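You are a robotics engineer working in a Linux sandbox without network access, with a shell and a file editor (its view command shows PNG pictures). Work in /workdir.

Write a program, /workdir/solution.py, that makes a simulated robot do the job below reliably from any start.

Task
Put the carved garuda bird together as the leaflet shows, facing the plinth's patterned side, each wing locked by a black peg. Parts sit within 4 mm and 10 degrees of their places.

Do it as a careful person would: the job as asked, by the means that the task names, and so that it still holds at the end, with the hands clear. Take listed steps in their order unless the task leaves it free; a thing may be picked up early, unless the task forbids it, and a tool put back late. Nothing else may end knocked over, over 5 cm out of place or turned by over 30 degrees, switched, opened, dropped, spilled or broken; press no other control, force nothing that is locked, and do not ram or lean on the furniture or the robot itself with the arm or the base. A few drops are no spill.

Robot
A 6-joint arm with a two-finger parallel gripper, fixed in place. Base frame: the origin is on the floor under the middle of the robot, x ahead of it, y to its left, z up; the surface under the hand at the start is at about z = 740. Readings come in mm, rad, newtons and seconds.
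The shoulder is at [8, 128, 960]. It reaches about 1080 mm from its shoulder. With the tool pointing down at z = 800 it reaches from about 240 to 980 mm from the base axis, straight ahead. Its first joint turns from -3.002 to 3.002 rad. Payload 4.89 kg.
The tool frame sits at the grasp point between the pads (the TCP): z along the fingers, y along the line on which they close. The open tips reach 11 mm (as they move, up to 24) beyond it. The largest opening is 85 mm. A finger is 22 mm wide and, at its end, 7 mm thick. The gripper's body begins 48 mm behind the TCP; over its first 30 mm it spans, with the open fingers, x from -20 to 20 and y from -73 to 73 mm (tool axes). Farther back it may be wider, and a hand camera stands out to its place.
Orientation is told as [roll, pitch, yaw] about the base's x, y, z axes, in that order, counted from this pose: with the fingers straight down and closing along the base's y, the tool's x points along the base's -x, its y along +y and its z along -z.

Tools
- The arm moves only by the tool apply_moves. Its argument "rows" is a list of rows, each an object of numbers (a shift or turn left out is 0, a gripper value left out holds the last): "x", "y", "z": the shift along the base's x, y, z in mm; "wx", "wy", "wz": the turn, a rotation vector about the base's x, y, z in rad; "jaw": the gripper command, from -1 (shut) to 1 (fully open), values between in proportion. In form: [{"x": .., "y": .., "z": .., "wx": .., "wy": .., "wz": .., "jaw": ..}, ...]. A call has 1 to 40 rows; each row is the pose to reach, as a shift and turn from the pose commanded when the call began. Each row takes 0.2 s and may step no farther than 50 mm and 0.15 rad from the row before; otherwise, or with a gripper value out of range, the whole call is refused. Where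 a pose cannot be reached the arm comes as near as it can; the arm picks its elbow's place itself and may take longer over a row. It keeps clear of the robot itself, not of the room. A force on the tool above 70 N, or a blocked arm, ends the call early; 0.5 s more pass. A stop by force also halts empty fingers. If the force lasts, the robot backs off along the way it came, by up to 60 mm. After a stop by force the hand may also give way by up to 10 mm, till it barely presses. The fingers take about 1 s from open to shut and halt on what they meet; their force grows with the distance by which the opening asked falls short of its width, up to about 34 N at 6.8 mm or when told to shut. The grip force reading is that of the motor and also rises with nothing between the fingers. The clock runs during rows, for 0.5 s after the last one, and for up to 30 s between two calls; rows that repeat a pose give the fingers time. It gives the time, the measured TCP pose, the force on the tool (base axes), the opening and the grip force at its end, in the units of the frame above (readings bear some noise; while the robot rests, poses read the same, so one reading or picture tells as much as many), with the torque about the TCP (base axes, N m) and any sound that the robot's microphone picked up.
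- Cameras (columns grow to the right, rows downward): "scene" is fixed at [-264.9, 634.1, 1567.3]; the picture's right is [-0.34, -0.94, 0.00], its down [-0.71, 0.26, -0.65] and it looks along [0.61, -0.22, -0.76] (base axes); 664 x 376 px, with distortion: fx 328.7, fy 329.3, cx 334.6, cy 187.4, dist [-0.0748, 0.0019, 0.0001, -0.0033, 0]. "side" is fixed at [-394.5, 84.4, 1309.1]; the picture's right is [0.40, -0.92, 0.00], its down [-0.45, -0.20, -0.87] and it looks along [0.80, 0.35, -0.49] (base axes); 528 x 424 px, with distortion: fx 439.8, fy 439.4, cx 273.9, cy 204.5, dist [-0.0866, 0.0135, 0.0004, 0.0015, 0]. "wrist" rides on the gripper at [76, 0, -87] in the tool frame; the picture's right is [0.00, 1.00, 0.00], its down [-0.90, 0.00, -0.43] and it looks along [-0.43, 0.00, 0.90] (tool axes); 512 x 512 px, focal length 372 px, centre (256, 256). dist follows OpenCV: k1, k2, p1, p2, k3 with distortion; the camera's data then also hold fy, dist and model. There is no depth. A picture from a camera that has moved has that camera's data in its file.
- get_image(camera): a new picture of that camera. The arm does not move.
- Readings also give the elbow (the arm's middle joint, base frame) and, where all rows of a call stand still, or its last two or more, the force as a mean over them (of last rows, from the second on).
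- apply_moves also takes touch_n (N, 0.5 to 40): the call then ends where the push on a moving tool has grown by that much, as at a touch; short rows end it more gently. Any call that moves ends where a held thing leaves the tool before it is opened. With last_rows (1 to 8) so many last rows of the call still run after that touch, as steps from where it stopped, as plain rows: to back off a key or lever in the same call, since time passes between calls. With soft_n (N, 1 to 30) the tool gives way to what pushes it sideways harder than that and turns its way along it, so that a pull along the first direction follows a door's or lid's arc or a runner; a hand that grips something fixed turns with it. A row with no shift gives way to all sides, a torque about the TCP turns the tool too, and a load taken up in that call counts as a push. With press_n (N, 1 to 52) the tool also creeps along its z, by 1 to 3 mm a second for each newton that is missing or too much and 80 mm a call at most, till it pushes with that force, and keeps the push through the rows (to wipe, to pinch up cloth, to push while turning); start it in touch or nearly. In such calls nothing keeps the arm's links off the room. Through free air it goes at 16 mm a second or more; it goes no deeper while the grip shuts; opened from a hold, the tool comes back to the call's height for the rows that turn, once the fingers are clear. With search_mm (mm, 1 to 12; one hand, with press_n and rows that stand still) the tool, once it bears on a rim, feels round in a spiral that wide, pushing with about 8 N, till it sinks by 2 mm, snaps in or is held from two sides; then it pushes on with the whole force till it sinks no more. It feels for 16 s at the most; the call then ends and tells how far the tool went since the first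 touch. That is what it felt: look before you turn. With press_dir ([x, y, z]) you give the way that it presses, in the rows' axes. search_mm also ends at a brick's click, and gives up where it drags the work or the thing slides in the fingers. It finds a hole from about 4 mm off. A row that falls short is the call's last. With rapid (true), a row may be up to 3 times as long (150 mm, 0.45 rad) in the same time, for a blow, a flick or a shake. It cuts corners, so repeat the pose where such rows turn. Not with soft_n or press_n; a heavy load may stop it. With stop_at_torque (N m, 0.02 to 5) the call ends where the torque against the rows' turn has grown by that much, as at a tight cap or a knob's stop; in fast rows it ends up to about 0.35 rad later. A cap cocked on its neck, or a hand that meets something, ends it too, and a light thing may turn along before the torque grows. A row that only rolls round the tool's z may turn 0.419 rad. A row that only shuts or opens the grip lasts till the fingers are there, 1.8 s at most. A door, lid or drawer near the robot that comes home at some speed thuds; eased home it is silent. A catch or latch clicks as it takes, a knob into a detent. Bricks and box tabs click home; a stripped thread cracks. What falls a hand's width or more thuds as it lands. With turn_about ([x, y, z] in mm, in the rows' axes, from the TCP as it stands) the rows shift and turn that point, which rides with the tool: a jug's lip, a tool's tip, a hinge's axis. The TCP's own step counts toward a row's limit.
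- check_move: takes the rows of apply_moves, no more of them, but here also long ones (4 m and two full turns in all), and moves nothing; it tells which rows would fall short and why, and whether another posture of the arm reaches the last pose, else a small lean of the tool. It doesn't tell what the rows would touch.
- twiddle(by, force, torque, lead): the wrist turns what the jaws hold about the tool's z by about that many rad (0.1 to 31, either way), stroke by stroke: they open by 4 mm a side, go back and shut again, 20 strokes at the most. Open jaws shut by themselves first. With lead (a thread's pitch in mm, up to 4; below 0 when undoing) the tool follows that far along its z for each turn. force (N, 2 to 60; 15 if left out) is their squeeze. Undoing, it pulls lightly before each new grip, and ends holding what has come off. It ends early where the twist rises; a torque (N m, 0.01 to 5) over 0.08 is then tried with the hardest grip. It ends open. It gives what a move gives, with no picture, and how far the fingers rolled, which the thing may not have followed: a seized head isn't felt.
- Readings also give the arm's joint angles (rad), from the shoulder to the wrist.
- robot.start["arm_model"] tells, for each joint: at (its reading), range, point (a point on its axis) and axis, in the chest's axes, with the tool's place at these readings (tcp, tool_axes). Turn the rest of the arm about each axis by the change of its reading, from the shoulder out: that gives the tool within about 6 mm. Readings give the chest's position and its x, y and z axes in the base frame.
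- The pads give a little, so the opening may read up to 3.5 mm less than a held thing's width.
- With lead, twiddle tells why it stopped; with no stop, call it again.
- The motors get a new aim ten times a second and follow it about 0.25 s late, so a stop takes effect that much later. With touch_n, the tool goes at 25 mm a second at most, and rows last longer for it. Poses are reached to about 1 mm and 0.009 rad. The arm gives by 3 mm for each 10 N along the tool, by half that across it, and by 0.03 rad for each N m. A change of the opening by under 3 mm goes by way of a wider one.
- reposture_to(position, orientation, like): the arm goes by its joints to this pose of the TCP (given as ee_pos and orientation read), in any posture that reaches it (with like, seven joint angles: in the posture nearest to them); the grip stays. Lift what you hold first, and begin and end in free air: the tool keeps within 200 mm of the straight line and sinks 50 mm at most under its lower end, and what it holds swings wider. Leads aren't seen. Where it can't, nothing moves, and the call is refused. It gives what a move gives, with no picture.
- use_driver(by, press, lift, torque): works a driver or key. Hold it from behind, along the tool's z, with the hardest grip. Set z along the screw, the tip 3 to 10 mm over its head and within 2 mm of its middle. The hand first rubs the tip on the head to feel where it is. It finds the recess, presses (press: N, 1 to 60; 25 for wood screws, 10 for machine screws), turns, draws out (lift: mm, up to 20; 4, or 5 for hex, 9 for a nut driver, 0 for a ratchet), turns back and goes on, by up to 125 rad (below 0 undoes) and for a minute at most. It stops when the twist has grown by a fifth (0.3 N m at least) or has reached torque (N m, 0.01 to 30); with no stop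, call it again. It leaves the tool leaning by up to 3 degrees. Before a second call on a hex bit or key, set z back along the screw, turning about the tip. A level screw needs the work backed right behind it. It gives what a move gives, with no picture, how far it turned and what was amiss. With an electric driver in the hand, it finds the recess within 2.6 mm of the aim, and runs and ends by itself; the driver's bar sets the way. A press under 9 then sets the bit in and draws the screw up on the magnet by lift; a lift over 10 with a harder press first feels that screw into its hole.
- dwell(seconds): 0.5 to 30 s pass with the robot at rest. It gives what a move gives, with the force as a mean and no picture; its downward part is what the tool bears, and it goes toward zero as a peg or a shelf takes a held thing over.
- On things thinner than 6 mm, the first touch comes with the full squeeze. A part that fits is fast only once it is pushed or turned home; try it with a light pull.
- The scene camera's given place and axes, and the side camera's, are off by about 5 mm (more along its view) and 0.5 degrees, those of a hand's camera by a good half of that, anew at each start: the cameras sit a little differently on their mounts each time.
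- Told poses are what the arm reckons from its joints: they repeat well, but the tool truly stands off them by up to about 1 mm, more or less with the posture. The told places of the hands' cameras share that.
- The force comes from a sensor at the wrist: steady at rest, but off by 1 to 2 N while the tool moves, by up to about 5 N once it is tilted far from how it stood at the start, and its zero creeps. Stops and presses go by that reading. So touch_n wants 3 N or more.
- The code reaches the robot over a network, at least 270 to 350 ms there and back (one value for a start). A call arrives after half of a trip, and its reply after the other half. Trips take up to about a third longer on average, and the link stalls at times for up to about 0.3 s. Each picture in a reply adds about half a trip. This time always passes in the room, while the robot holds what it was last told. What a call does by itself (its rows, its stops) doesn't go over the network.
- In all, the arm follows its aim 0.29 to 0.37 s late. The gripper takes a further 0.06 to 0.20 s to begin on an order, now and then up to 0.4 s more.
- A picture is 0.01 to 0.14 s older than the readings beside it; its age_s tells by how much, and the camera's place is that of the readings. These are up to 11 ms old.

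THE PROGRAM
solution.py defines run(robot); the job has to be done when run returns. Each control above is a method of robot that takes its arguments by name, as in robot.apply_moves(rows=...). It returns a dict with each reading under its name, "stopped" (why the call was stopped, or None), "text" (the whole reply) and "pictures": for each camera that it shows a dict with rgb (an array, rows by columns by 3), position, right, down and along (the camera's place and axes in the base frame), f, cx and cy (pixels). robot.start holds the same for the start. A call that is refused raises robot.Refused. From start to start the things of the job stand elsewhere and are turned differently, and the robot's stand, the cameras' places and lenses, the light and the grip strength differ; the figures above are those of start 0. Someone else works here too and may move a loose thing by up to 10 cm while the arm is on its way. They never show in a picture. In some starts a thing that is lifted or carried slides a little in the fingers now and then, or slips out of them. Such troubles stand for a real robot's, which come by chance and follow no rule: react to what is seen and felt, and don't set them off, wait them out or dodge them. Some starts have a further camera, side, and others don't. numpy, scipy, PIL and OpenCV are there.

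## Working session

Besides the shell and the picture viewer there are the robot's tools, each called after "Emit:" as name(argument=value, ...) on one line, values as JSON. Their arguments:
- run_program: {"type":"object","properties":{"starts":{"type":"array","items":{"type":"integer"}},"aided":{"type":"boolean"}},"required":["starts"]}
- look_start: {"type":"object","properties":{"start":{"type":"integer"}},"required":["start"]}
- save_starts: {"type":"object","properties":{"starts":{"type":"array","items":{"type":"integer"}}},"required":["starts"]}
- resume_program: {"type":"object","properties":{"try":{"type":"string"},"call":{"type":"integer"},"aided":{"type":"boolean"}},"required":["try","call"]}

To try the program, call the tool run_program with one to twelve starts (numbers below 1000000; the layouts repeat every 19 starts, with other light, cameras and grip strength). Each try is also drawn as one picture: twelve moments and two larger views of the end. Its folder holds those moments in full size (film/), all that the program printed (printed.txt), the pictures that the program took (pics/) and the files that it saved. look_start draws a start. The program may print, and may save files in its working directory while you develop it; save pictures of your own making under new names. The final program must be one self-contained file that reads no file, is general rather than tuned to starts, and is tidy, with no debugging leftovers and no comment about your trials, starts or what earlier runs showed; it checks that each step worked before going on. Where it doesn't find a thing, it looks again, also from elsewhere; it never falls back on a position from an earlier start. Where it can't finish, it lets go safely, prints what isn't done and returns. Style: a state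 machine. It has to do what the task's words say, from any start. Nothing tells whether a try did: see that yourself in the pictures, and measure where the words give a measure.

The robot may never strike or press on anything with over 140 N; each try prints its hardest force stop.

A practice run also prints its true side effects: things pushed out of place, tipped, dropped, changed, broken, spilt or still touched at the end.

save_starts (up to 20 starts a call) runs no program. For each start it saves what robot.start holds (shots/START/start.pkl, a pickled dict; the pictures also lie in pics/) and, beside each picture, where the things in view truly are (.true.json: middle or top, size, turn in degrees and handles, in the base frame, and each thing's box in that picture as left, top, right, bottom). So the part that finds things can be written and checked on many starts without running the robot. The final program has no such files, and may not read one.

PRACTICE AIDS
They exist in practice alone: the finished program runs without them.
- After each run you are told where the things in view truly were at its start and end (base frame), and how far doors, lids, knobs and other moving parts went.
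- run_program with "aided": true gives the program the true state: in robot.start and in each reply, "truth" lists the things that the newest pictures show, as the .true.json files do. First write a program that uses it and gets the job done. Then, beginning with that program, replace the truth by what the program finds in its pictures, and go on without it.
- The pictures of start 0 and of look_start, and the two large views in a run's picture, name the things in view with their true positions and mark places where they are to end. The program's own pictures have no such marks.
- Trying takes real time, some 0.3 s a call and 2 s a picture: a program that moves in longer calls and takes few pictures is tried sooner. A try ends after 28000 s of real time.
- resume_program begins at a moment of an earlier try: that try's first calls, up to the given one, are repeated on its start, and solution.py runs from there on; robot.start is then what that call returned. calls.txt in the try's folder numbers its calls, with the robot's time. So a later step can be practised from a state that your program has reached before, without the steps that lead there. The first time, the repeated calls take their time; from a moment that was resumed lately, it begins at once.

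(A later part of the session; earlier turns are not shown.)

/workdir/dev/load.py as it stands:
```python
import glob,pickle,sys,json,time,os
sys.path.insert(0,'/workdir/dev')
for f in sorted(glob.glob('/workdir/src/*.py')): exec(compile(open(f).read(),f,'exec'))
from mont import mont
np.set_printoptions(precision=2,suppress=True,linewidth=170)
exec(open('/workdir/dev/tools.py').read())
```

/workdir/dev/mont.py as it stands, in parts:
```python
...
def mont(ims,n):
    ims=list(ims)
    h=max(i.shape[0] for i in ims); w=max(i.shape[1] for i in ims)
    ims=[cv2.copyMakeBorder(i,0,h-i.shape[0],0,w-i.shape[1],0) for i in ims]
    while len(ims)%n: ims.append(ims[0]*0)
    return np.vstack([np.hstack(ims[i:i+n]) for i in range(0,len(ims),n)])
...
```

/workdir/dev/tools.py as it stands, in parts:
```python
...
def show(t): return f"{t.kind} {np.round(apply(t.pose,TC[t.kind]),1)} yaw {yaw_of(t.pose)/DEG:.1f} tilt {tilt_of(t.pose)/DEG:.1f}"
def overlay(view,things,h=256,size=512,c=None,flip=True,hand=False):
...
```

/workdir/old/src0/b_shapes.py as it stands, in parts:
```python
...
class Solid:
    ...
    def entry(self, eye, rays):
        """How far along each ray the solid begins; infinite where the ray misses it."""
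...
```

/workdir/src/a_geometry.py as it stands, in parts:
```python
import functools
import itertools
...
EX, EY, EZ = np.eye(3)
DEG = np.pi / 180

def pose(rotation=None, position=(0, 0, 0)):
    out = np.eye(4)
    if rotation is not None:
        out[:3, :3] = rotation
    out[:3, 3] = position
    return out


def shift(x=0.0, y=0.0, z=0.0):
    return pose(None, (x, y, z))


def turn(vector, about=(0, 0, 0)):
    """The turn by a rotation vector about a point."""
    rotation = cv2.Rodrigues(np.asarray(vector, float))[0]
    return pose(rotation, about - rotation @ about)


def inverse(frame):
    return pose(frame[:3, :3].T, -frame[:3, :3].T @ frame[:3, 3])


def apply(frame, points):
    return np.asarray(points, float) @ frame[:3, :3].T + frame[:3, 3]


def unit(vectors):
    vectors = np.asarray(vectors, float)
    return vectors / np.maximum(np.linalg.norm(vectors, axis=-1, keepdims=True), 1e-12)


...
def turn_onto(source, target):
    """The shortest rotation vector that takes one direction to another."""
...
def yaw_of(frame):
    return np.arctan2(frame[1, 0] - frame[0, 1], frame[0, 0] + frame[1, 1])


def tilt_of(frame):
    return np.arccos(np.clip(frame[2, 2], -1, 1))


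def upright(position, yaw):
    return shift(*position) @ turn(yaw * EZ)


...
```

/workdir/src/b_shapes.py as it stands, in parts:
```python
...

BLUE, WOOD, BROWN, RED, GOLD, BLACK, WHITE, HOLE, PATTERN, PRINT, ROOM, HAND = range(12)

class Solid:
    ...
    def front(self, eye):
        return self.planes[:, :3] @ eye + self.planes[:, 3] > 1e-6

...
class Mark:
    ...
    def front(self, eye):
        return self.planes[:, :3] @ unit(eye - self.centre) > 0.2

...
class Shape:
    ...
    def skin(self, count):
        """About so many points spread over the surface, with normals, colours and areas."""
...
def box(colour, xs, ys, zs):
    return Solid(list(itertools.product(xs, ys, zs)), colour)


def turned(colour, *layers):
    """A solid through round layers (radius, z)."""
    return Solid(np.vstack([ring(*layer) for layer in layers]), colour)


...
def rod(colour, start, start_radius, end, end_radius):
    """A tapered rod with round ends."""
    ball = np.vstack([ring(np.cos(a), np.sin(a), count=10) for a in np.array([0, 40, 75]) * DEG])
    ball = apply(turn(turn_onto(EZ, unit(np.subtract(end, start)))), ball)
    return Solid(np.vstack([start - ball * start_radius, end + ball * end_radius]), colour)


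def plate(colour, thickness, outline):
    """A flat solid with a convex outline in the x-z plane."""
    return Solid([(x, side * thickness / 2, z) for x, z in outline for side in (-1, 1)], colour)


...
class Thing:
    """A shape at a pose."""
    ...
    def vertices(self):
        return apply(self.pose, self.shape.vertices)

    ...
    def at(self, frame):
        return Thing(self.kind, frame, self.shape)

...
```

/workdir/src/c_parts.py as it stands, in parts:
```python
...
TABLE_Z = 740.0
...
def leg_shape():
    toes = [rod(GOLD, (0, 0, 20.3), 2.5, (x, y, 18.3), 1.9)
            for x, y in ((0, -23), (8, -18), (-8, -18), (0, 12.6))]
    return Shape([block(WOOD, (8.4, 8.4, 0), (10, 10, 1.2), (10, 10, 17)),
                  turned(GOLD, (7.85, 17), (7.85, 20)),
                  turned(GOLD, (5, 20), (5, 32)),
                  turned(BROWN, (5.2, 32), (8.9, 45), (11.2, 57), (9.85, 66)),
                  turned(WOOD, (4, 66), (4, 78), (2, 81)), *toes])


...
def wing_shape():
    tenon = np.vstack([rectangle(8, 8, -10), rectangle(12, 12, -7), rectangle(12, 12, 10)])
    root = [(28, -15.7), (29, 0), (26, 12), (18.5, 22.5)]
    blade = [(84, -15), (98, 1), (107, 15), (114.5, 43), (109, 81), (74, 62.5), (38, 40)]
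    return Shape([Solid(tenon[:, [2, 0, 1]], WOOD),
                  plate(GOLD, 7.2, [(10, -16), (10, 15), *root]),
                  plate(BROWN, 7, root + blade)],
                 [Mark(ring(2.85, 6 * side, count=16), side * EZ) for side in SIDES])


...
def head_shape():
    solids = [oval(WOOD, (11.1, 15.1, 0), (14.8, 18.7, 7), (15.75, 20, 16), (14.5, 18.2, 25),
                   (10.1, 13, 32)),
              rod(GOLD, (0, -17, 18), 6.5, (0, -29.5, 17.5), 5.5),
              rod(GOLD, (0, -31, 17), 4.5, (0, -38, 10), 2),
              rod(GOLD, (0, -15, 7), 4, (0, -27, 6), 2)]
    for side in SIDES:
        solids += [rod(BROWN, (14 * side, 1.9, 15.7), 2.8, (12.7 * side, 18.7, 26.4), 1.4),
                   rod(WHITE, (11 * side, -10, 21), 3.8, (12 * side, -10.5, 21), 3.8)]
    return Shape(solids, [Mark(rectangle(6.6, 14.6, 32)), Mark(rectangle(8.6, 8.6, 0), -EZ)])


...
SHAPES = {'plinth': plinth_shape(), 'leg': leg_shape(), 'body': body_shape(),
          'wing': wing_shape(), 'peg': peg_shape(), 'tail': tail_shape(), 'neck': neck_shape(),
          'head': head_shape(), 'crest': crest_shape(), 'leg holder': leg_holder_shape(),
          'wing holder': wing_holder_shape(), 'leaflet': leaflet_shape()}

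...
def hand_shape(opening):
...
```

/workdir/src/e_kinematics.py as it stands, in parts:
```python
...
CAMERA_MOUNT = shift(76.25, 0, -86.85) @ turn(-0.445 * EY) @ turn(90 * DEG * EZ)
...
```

View /workdir/tmp/r.png

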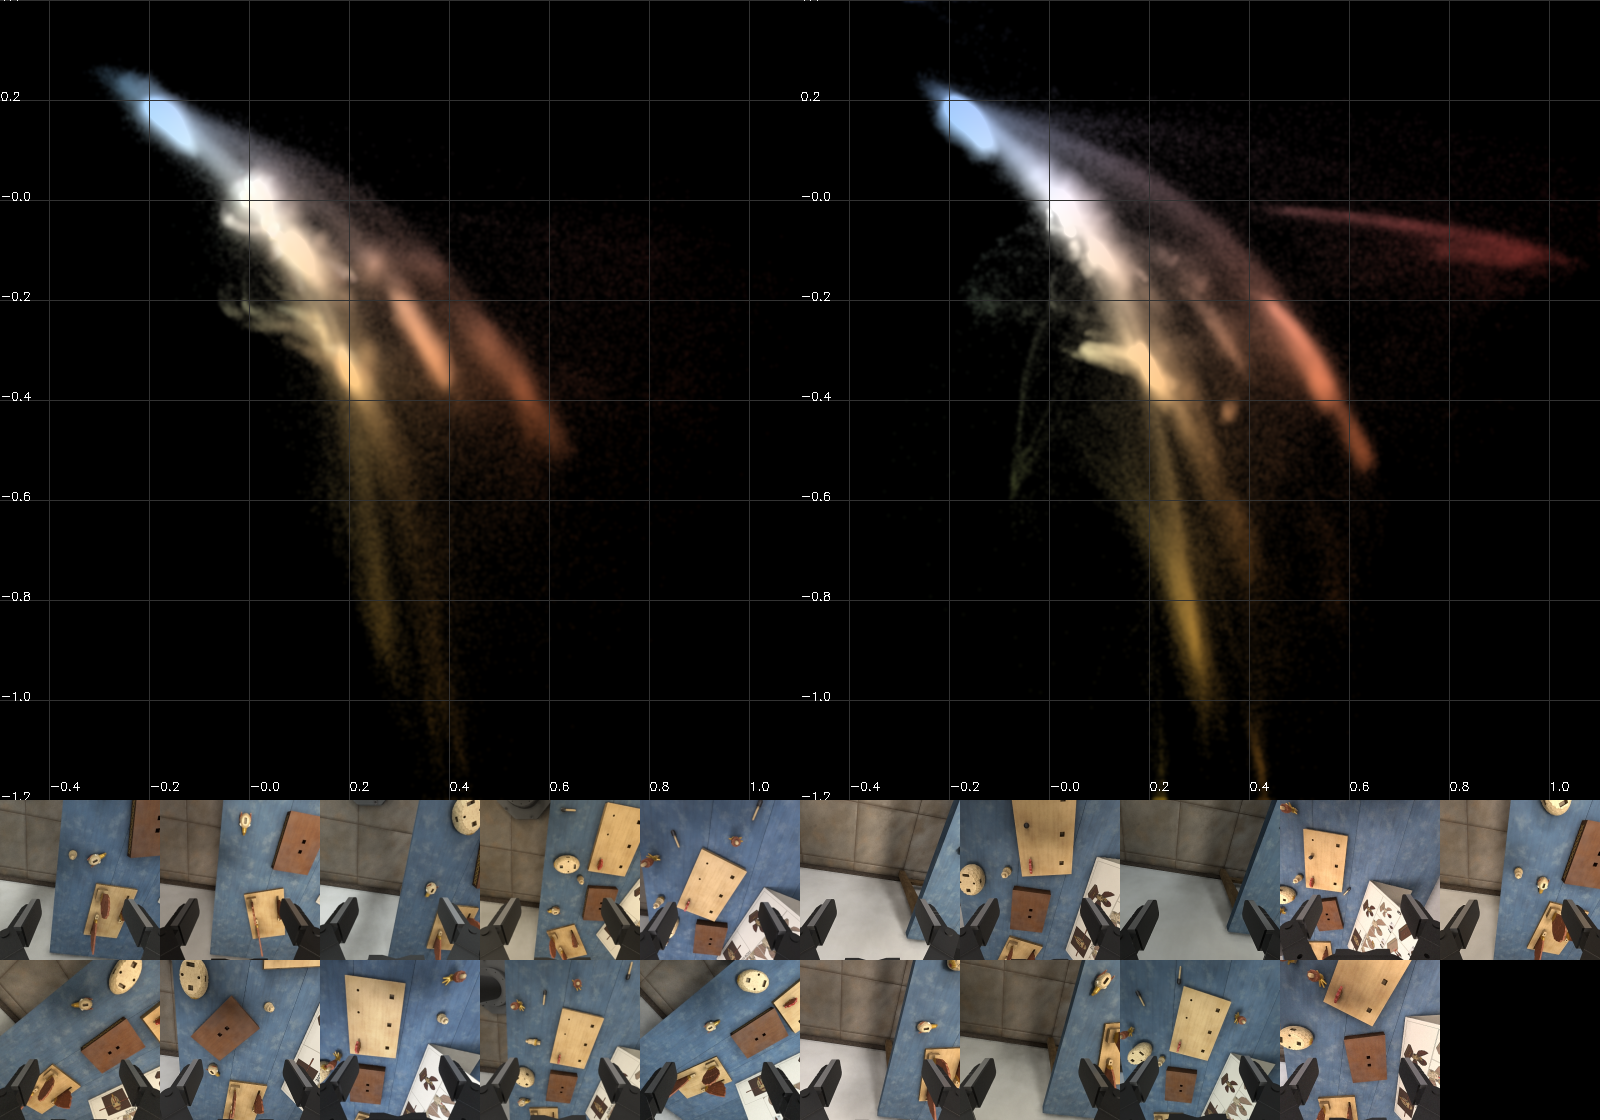

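```bash
cd /workdir && python3 - <<'EOF'
s=open('src/b_shapes.py').read()
s=s.replace("BLUE, WOOD, BROWN, RED, GOLD, BLACK, WHITE, HOLE, PATTERN, PRINT, ROOM, HAND = range(12)","(BLUE, WOOD, BROWN, RUSSET, RED, GOLD, BLACK, WHITE,\n HOLE, PATTERN, PRINT, ROOM, HAND) = range(13)")
open('src/b_shapes.py','w').write(s)
s=open('src/c_parts.py').read()
s=s.replace("turned(BROWN","turned(RUSSET").replace("plate(BROWN","plate(RUSSET").replace("rod(BROWN","rod(RUSSET")
open('src/c_parts.py','w').write(s)
EOF
git init -q . 2>/dev/null; mv src/e_kinematics.py src/d_kinematics.py; cp src/d_kinematics.py old/
cat > src/e_pictures.py <<'EOF'


# ----------------------------------------------------------------------------
# Pictures, and what they should show.
# ----------------------------------------------------------------------------

# Each paint runs along a line in the plane of log(red / green) and log(blue / green).
PAINTS = np.array([[(-0.15, 0.14), (-0.28, 0.26)], [(0.14, -0.26), (0.27, -0.47)],
                   [(0.29, -0.20), (0.40, -0.38)], [(0.43, -0.21), (0.64, -0.54)],
                   [(0.50, -0.02), (1.10, -0.13)], [(0.20, -0.63), (0.40, -1.30)],
                   [(0.00, 0.01), (0.07, -0.08)]])
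TABLE_HUE = np.array([-0.17, 0.17])
HUE_STEP = 0.012


def ramp(values, zero, one):
    return np.clip((values - zero) / (one - zero), 0, 1)


def hues_of(rgb):
    logs = np.log(cv2.GaussianBlur(rgb.astype(np.float32), (0, 0), 0.7) + 4)
    return logs[..., ::2] - logs[..., 1:2]


def colour_cast(rgb):
    """How far the camera shifts hues, judged by the blue table."""
    hues = hues_of(rgb)
    blue = hues[(hues[..., 1] - hues[..., 0] > 0.15) & (rgb[..., 1] > 50)]
    return np.median(blue, axis=0) - TABLE_HUE if len(blue) > 2000 else np.zeros(2)


@functools.cache
def paint_table():
    """For a grid of hues, how likely each paint is."""
    steps = (np.arange(256) - 127.5) * HUE_STEP
    hues = np.stack(np.meshgrid(steps, steps, indexing='ij'), -1)[:, :, None] - PAINTS[:, 0]
    spans = PAINTS[:, 1] - PAINTS[:, 0]
    along = np.clip((hues * spans).sum(-1) / (spans ** 2).sum(-1), 0, 1)
    squares = ((hues - along[..., None] * spans) ** 2).sum(-1)
    weights = (1 + squares / 0.12 ** 2) ** -3.0
    return (weights / weights.sum(-1, keepdims=True)).astype(np.float32)


def colour_maps(rgb, cast):
    """For each pixel, from 0 to 255, how well it suits each colour of the shapes."""
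    index = np.clip((hues_of(rgb) - cast) / HUE_STEP + 128, 0, 255).astype(int)
    *paints, grey = np.moveaxis(paint_table()[index[..., 0], index[..., 1]], -1, 0)
    light = cv2.GaussianBlur(rgb[..., 0], (0, 0), 0.7)
    around = cv2.morphologyEx(light, cv2.MORPH_CLOSE, np.ones((45, 45), np.uint8))
    white = grey * ramp(light, 80, 120)
    maps = [*paints, grey * ramp(light, 130, 80), white,
            ramp(light / (around + 1), 0.8, 0.55) * (1 - paints[BLUE]),
            paints[BROWN] + paints[WOOD] + paints[GOLD],
            (1 - paints[BLUE] + white) / 2, 0.7 * (1 - paints[BLUE]), np.ones_like(light)]
    return (np.stack(maps, -1) * 255).astype(np.uint8).reshape(-1, len(maps))


class View:
    """A picture by the hand's camera, with the pose that it was taken from."""

    def __init__(self, picture, opening, mount, cast):
        self.rgb = picture['rgb'].astype(np.float32)
        self.height, self.width = self.rgb.shape[:2]
        self.focal, self.middle = picture['f'], np.array([picture['cx'], picture['cy']]) - 0.5
        axes = Rotation.from_matrix(np.c_[picture['right'], picture['down'], picture['along']])
        self.tool = pose(axes.as_matrix(), picture['position']) @ inverse(CAMERA_MOUNT)
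        self.hand = Thing('hand', self.tool, hand_shape(round(opening)))
        self.pose = self.tool @ mount
        self.maps = colour_maps(self.rgb, cast)

    @property
    def eye(self):
        return self.pose[:3, 3]

    def local(self, points):
        return (points - self.eye) @ self.pose[:3, :3]

    def pixels(self, local):
        return local[..., :2] / np.maximum(local[..., 2:], 1) * self.focal + self.middle

    def project(self, points):
        return self.pixels(self.local(points))

    def index(self, pixels):
        """The nearest pixels' numbers; 0, a pixel that is never used, if out of the picture."""
        column, row = np.moveaxis((pixels + 0.5).astype(np.int32), -1, 0)
        inside = (column > 0) & (column < self.width) & (row > 0) & (row < self.height)
        return (row * self.width + column) * inside

    def suits(self, index, colours):
        return self.maps.take(index * self.maps.shape[1] + colours) * np.float32(1 / 255)

    def sample(self, pixels):
        return cv2.remap(self.rgb, pixels.astype(np.float32), None, cv2.INTER_CUBIC,
                         borderMode=cv2.BORDER_REPLICATE)


class Canvas:
    """What a view shows if some things are where they are thought to be."""

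    NEAREST = 5.0

    def __init__(self, view, things):
        self.view = view
        self.depth = np.full((view.height, view.width), 1e4, np.float32)
        self.colour = np.full(self.depth.shape, ROOM, np.uint8)
        self.draw(view.hand)
        self.depth = cv2.erode(self.depth, np.ones((5, 5), np.uint8))
        self.depth[0, 0] = -1e4
        self.colour[self.depth < 1e4] = HAND
        for thing in things:
            self.draw(thing)

    def plus(self, thing):
        canvas = copy.copy(self)
        canvas.depth, canvas.colour = self.depth.copy(), self.colour.copy()
        canvas.draw(thing)
        return canvas

    def draw(self, thing):
        view = self.view
        frame = inverse(view.pose) @ thing.pose
        eye = inverse(frame)[:3, 3]
        for piece in thing.shape.pieces:
            rows, columns = self.covered(apply(frame, piece.ends))
            planes = piece.planes[piece.front(eye)]
            if len(rows) and len(planes):
                slopes = -planes[:, :3] @ frame[:3, :3].T / (planes @ np.r_[eye, 1])[:, None]
                rays = (np.array([columns, rows]) - view.middle[:, None]) / view.focal
                nearness = (slopes[:, :2] @ rays + slopes[:, 2:]).min(0)
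                depth = 1 / np.maximum(nearness, 1 / apply(frame, piece.vertices)[:, 2].max())
                seen = depth < self.depth[rows, columns]
                self.depth[rows[seen], columns[seen]] = depth[seen]
                self.colour[rows[seen], columns[seen]] = piece.colour

    def covered(self, ends):
        """The rows and columns of the pixels within a convex piece, given its edges."""
        ahead = ends[..., 2] > self.NEAREST
        a, b = np.moveaxis(ends[ahead[:, 0] != ahead[:, 1]], 1, 0)
        cuts = a + (b - a) * (self.NEAREST - a[:, 2:]) / (b - a)[:, 2:]
        corners = self.view.pixels(np.vstack([ends[ahead], cuts]))
        low = np.maximum(corners.min(0, initial=1e6), 0).astype(int)
        size = np.minimum(corners.max(0, initial=-2) + 2, self.depth.shape[::-1]).astype(int) - low
        if size.min() <= 0:
            return (), ()
        mask = np.zeros(size[::-1], np.uint8)
        cv2.fillConvexPoly(mask, cv2.convexHull(((corners - low) * 8).astype(np.int32)), 1, shift=3)
        rows, columns = np.nonzero(mask)
        return rows + low[1], columns + low[0]

    @functools.cached_property
    def explained(self):
        """How well each pixel suits the colour drawn there."""
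        return self.view.suits(np.arange(self.colour.size), self.colour.ravel())

    def shows(self, local, slack=4.0):
        """The pixel numbers of points in the camera's axes, and whether each can be seen."""
        index = self.view.index(self.view.pixels(local))
        return index, self.depth.take(index) > local[..., 2] - slack


class Outline:
    """Points along the edges by which a thing stands out in a view."""

    def __init__(self, thing, backdrop, spacing=3.0):
        self.view = view = backdrop.view
        eye = apply(inverse(thing.pose), view.eye)
        edges = [piece.outline(eye) for piece in thing.shape.pieces]
        counts = [len(ends) for ends in edges]
        colours = np.repeat([piece.colour for piece in thing.shape.pieces], counts)
        hubs = np.repeat([piece.vertices.mean(0) for piece in thing.shape.pieces], counts, axis=0)
        ends, hubs = apply(thing.pose, np.vstack(edges)), apply(thing.pose, hubs)
        spans = np.diff(view.project(ends), axis=1)[:, 0]
        lengths = np.minimum(np.linalg.norm(spans, axis=1), view.width)
        stations = np.arange(spacing / 2, lengths.sum(), spacing)
        edge = np.searchsorted(np.cumsum(lengths), stations)
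        share = ((np.cumsum(lengths)[edge] - stations) / lengths[edge])[:, None]
        points = ends[edge, 0] * share + ends[edge, 1] * (1 - share)
        local = view.local(points)
        pixels, depth = view.pixels(local), local[:, 2]
        normals = unit(spans[edge, ::-1] * (1, -1))
        normals *= np.sign(((pixels - view.project(hubs[edge])) * normals).sum(1))[:, None]

        canvas = backdrop.plus(thing)
        inner, outer = view.index(pixels - 1.5 * normals), view.index(pixels + 2 * normals)
        inside, outside = canvas.colour.take(inner), canvas.colour.take(outer)
        behind = canvas.depth.take(outer) - depth
        slack = 1 + 4 * depth / view.focal
        keep = ((inside == colours[edge]) & (outside != HAND) & (behind > -slack)
                & ((inside != outside) | (behind > 2 * slack)))
        self.points, self.pixels, self.normals = points[keep], pixels[keep], normals[keep]
        self.inside, self.outside = inside[keep], outside[keep]

    def measure(self, reach):
        """How many pixels farther out the picture has each edge, and how sure that is."""
        view, count = self.view, len(self.points)
        if not count:
            return np.zeros(0), np.zeros(0)
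        steps = np.arange(-reach - 3, reach + 3.1, 0.5)
        line = self.pixels[:, None] + self.normals[:, None] * steps[:, None]
        along = (self.normals[:, ::-1] * (1, -1))[:, None]
        shades = sum(view.sample(line + k * along) for k in (-1, 0, 1)) / 3
        slope = np.linalg.norm(ndimage.gaussian_filter1d(shades, 1.2, axis=1, order=1), axis=2)
        index = view.index(line)
        lead = view.suits(index, self.inside[:, None]) - view.suits(index, self.outside[:, None])
        change = ramp(np.roll(lead, 5, axis=1) - np.roll(lead, -5, axis=1), 0.1, 0.8)
        change[self.inside == self.outside] = 0.3 if reach < 4 else 0.0
        peaks = (slope >= np.roll(slope, 1, axis=1)) & (slope > np.roll(slope, -1, axis=1))
        sure = peaks * change * ramp(slope, 1, 4) * (np.abs(steps) <= reach)
        best = (sure * np.sqrt(slope) * np.exp(-0.5 * (steps / reach) ** 2)).argmax(1)
        before, peak, after = (slope[np.arange(count), best + k] for k in (-1, 0, 1))
        fine = 0.25 * (before - after) / np.minimum(before - 2 * peak + after, -1e-6)
        return steps[best] + np.clip(fine, -0.5, 0.5), sure[np.arange(count), best]

    def rates(self, pivot):
        """Pixels that each edge moves outward for a shift, and for a turn about the pivot."""
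        local = self.view.local(self.points)
        inward = (self.normals * local[:, :2]).sum(1) / local[:, 2]
        rate = np.c_[self.normals, -inward] * self.view.focal / local[:, 2:]
        rate = rate @ self.view.pose[:3, :3].T
        return np.c_[rate, np.cross(self.points - pivot, rate)]
EOF
sed -i 's/^import functools/import copy\nimport functools/' src/a_geometry.py
cat > src/f_finding.py <<'EOF'


# ----------------------------------------------------------------------------
# Finding things: a coarse search by colours, then a close fit to edges.
# ----------------------------------------------------------------------------

FURNITURE = ('plinth', 'leg holder', 'wing holder', 'leaflet')


class Guess:
    """A thing's expected pose, and how far it may be off in the axes of some frame."""

    def __init__(self, thing, mm=10.0, degrees=20.0, frame=None):
        self.thing = thing
        self.frame = shift(*thing.centre) if frame is None else frame
        self.spread = np.r_[np.broadcast_to(mm, 3), np.broadcast_to(degrees, 3) * DEG]
        self.axes = np.kron(np.eye(2), self.frame[:3, :3])

    def moved(self, change):
        motion = shift(*change[:3]) @ turn(change[3:])
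        return self.thing.at(self.frame @ motion @ inverse(self.frame) @ self.thing.pose)


def standing(thing, mm=10.0, degrees=20.0):
    """The guess that a thing stands upright on the table."""
    frame = upright((*thing.pose[:2, 3], TABLE_Z), yaw_of(thing.pose))
    return Guess(thing.at(frame), (mm, mm, 0.3), (0.1, 0.1, degrees), frame)


def robust_step(rates, offsets, sure, scale, change, spread):
    """The step that brings edges onto the picture's, heeding neither strays nor wild moves."""
    step = np.zeros(len(change))
    for _ in range(5):
        weights = sure / (1 + ((offsets - rates @ step) / scale) ** 2)
        matrix = rates.T @ (rates * weights[:, None]) + np.diag(spread ** -2.0)
        step = np.linalg.solve(matrix, rates.T @ (weights * offsets) - change / spread ** 2)
    return step


def fit(guess, backdrops, reaches=(7, 5, 3, 2)):
    """The thing, moved from the guess till its outline lies on the pictures' edges."""
    change = np.zeros(6)
    for reach in reaches:
        outlines = [Outline(guess.moved(change), backdrop) for backdrop in backdrops]
        pivot = apply(guess.frame, change[:3])
        rates = np.vstack([outline.rates(pivot) for outline in outlines]) @ guess.axes
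        offsets, sure = np.hstack([outline.measure(reach) for outline in outlines])
        change += robust_step(rates, offsets, sure, reach / 3, change, guess.spread)
    return guess.moved(change)


def likeness(thing, backdrops):
    """From 0 to 1, how well the pictures show both the thing's colours and its edges."""
    points, normals, colours, _ = thing.shape.skin(1500)
    points, normals = apply(thing.pose, points), normals @ thing.pose[:3, :3].T
    suits, found = [], []
    for backdrop in backdrops:
        view = backdrop.view
        index, seen = backdrop.plus(thing).shows(view.local(points), 2.0)
        seen &= (unit(view.eye - points) * normals).sum(1) > 0.3
        suits.extend(view.suits(index, colours)[seen])
        outline = Outline(thing, backdrop)
        offsets, sure = outline.measure(3)
        found.extend((sure / (1 + (offsets / 2) ** 2))[outline.inside != outline.outside])
    return np.sqrt(sum(suits) / (len(suits) + 5) * sum(found) / (len(found) + 3))


def gains(shape, rotations, centres, backdrops, count):
    """For many poses of a shape: the area, in square mm, that it explains in the pictures."""
    points, normals, colours, area = shape.skin(count)
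    points, normals = (points - shape.centre).astype(np.float32), normals.astype(np.float32)
    total = np.zeros(len(centres))
    for backdrop in backdrops:
        view = backdrop.view
        turns = (np.swapaxes(rotations, 1, 2) @ view.pose[:3, :3]).astype(np.float32)
        middles = view.local(centres).astype(np.float32)
        index, seen = backdrop.shows(points @ turns + middles[:, None])
        facing = np.maximum(-np.einsum('nij,nj->ni', turns, unit(middles)) @ normals.T, 0)
        total += ((view.suits(index, colours) - backdrop.explained.take(index)) * seen * facing).sum(1)
    return total * area


def likely_spots(shape, backdrops, spots, count):
    """The few of these spots where the pictures show most of a shape's colours unexplained."""
    colours = shape.skin(1500)[2]
    total, seen_in = np.zeros(len(spots)), np.full(len(spots), 0.7)
    for backdrop in backdrops:
        view = backdrop.view
        index, seen = backdrop.shows(view.local(spots))
        if not seen.any():
            continue
        size = int(0.8 * shape.radius * view.focal / np.median(view.local(spots[seen])[:, 2]))
        for colour in set(colours) - {HOLE, PATTERN, WHITE}:
            spare = ramp(view.maps[:, colour] / np.float32(255) - backdrop.explained, 0.4, 0.9)
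            spare = cv2.blur(cv2.blur(spare.reshape(view.height, -1), (size, size)), (size, size))
            total += np.sqrt(np.mean(colours == colour) * np.abs(spare.take(index))) * seen
        seen_in += seen
    merit, chosen = total / seen_in, []
    while len(chosen) < count and merit.max() > 0.03:
        chosen.append(spots[merit.argmax()])
        merit[np.linalg.norm((spots - chosen[-1])[:, :2], axis=1) < 0.8 * shape.radius] = 0
    return chosen


@functools.cache
def trial_rotations(level):
    """Rotations spread over all ways to lie, or over all ways to stand level."""
    ups = [EZ] if level else [up for up in itertools.product((-1, 0, 1), repeat=3) if any(up)]
    return np.array([(turn(yaw * DEG * EZ) @ turn(turn_onto(unit(up), EZ)))[:3, :3]
                     for up in ups for yaw in range(0, 360, 15)])


def climb(kind, rotations, centres, backdrops, sizes, count):
    """Better many poses at once by ever smaller random steps; gives them best first."""
    shape, random, tries = SHAPES[kind], np.random.default_rng(0), 16
    free = np.array([1, 1, 0, 0, 0, 1]) if kind in FURNITURE else np.ones(6)
    for size in sizes:
        steps = random.normal(size=(len(centres), tries, 6)) * size * free
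        steps *= random.random(steps.shape) < 0.6
        steps[:, 0] = 0
        steps = steps.reshape(-1, 6)
        rotations = Rotation.from_rotvec(steps[:, 3:]).as_matrix() @ np.repeat(rotations, tries, 0)
        centres = np.repeat(centres, tries, 0) + steps[:, :3] * shape.radius / 2
        lowest = (rotations[:, 2] @ (shape.vertices - shape.centre).T).min(1)
        centres[:, 2] = np.maximum(centres[:, 2], TABLE_Z - 1 - lowest)
        merit = gains(shape, rotations, centres, backdrops, count)
        best = merit.reshape(-1, tries).argmax(1) + np.arange(0, len(merit), tries)
        best = best[np.argsort(-merit[best])]
        rotations, centres = rotations[best], centres[best]
    return rotations, centres


def rough_poses(kind, backdrops, spot):
    """A few things of a kind near a spot, in the poses that suit the pictures' colours best."""
    shape = SHAPES[kind]
    rotations = trial_rotations(kind in FURNITURE)
    centres = np.tile(spot, (len(rotations), 1))
    best = np.argsort(-gains(shape, rotations, centres, backdrops, 150))[:48]
    rotations, centres = climb(kind, rotations[best], centres[best], backdrops, [0.25] * 5, 150)
    rotations, centres = climb(kind, rotations[:12], centres[:12], backdrops,
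                               np.geomspace(0.2, 0.02, 12), 400)
    return [Thing(kind, pose(rotation, centre) @ shift(*-shape.centre))
            for rotation, centre in zip(rotations, centres)]


def gain_of(thing, backdrops):
    return gains(thing.shape, thing.pose[None, :3, :3], thing.centre[None], backdrops, 1500)[0]


HALF_TURNS = [np.pi * axis for axis in (EX, EY, EZ)]
LOOK_ALIKE_TURNS = {'plinth': [np.pi * EZ], 'leg holder': [np.pi * EZ],
                    'wing holder': [np.pi * EZ], 'body': HALF_TURNS,
                    'leg': [angle * DEG * EZ for angle in (-25, 25)],
                    'neck': [angle * DEG * EZ for angle in (18, 36, 54, 72)],
                    'head': [angle * DEG * EY for angle in (-30, 30, 180)]}


def settle(thing, backdrops):
    """Fit a thing freely; if it then stands on the table, fit it as standing."""
    if thing.kind in FURNITURE:
        return fit(standing(thing), backdrops, (12, 7, 5, 3))
    thing = fit(Guess(thing), backdrops)
    if tilt_of(thing.pose) < 6 * DEG and abs(thing.pose[2, 3] - TABLE_Z) < 2.5:
        thing = fit(standing(thing), backdrops, (3, 2))
    return thing


def best_look_alike(thing, backdrops):
    """Of a pose and those that are easily taken for it, the one that fits best."""
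    turns = [np.zeros(3), *LOOK_ALIKE_TURNS.get(thing.kind, ())]
    fits = [settle(thing.at(thing.pose @ turn(vector, thing.shape.centre)), backdrops)
            for vector in turns]
    return max(fits, key=lambda other: likeness(other, backdrops))


def showing(backdrops, point, count=4):
    """The backdrops whose views have a point nearest to their middles."""
    inside = [backdrop for backdrop in backdrops if backdrop.view.index(backdrop.view.project(point))]
    return sorted(inside, key=lambda backdrop: -unit(backdrop.view.local(point))[2])[:count]


def search(kind, backdrops, places, tries=4):
    """The thing of a kind, over one of these places on the table, that explains most."""
    shape = SHAPES[kind]
    heights = [shape.centre[2]] if kind in FURNITURE else np.arange(5, 30 + shape.radius, 10)
    spots = np.vstack([np.c_[places, np.full(len(places), TABLE_Z + z)] for z in heights])
    rough = []
    for spot in likely_spots(shape, backdrops, spots, tries):
        near = showing(backdrops, spot)
        thing = rough_poses(kind, near, spot)[0]
        rough.append((gain_of(thing, near) / (len(near) + 0.5), thing, near))
    best, most = None, 0.0
    for gain, thing, near in sorted(rough, key=lambda entry: -entry[0]):
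        if gain > most:
            thing = best_look_alike(thing, near)
            merit = likeness(thing, near)
            if merit > LEAST_LIKENESS and gain * merit ** 3 > most:
                best, most = thing, gain * merit ** 3
    return best


LEAST_LIKENESS = 0.55
EOF
cat >> dev/tools.py <<'EOF'
def views4(pat,w=85):
    D=pickle.load(open('/workdir/tmp/delta4.pkl','rb')); V=[]
    for fn in sorted(glob.glob(pat)):
        d=pickle.load(open(fn,'rb')); v=View(d['pictures']['wrist'],d.get('last',{}).get('width',w),CAMERA_MOUNT@D,np.array([0,.03])); v.name=fn; v.truth=d.get('truth'); V.append(v)
    return V
TAB=Thing('table',np.eye(4),Shape([box(BLUE,(-400,1200),(100,900),(700,740))]))
def grid(c,r,s=5): 
    a=np.arange(-r,r+1,s); return np.stack(np.meshgrid(a,a),-1).reshape(-1,2)+np.array(c[:2],float)
EOF
cat > dev/t4.py <<'EOF'
exec(open('/workdir/dev/load.py').read())
out=[]; found={}
for kind,pat,h in (('body','005_start4/bodyside*',110),('head','005_start4/headside*',80),('wing','005_start4/wingflat*',170),('tail','005_start4/tailflat*',130),('crest','005_start4/crestflat*',70),('leg','003_start4/p2_*60*',90),('neck','003_start4/p9_*60*',70),('peg','003_start4/p7_*60*',70)):
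    t=time.time(); V=views4('runs/'+pat); t1=time.time(); B=[Canvas(v,[TAB]) for v in V]; t2=time.time()
    v=V[0]; c=v.eye+v.pose[:3,2]*(755-v.eye[2])/v.pose[2,2]
    th=search(kind,B,grid(c,60),2); print(pat,th and show(th),th and likeness(th,B),t1-t,t2-t1,time.time()-t2)
    if th: out+=[overlay(v,[th],h,400,v.project(th.centre)) for v in V[1:3]]; found[pat]=th.pose
pickle.dump(found,open('tmp/found.pkl','wb'))
cv2.imwrite('tmp/r.png',mont(out,4))
EOF
python3 dev/t4.py
```

```text
005_start4/bodyside* body [310.3 419.8 768.4] yaw 93.6 tilt 90.9 0.8617222181305773 0.1775493621826172 0.045625925064086914 1.7638545036315918
005_start4/headside* head [391.4 405.9 753.1] yaw -138.6 tilt 76.3 0.8048265240862386 0.09663248062133789 0.04738020896911621 1.3528344631195068
005_start4/wingflat* wing [732.6 278.9 745. ] yaw 3.8 tilt 90.0 0.781794586566097 0.09188532829284668 0.04591870307922363 0.6938290596008301
005_start4/tailflat* tail [540.1 311.1 743.5] yaw 0.4 tilt 90.8 0.7899623698136002 0.09321713447570801 0.04709339141845703 0.5950238704681396
005_start4/crestflat* crest [103.3 676.9 743.5] yaw 2.0 tilt 90.3 0.7694817403262902 0.09561944007873535 0.04932880401611328 0.520700216293335
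003_start4/p2_*60* leg [-17.6 601.4 781.7] yaw 170.3 tilt 0.0 0.8048505702596267 0.05359959602355957 0.03451871871948242 0.7418768405914307
003_start4/p9_*60* neck [177.2 359.5 769.3] yaw -53.5 tilt 0.0 0.8419975270566994 0.059764862060546875 0.02999424934387207 0.6822249889373779
003_start4/p7_*60* peg [-18.2 439.3 746.9] yaw 124.2 tilt 90.6 0.8605829248332928 0.05276656150817871 0.028362751007080078 0.38431429862976074
```

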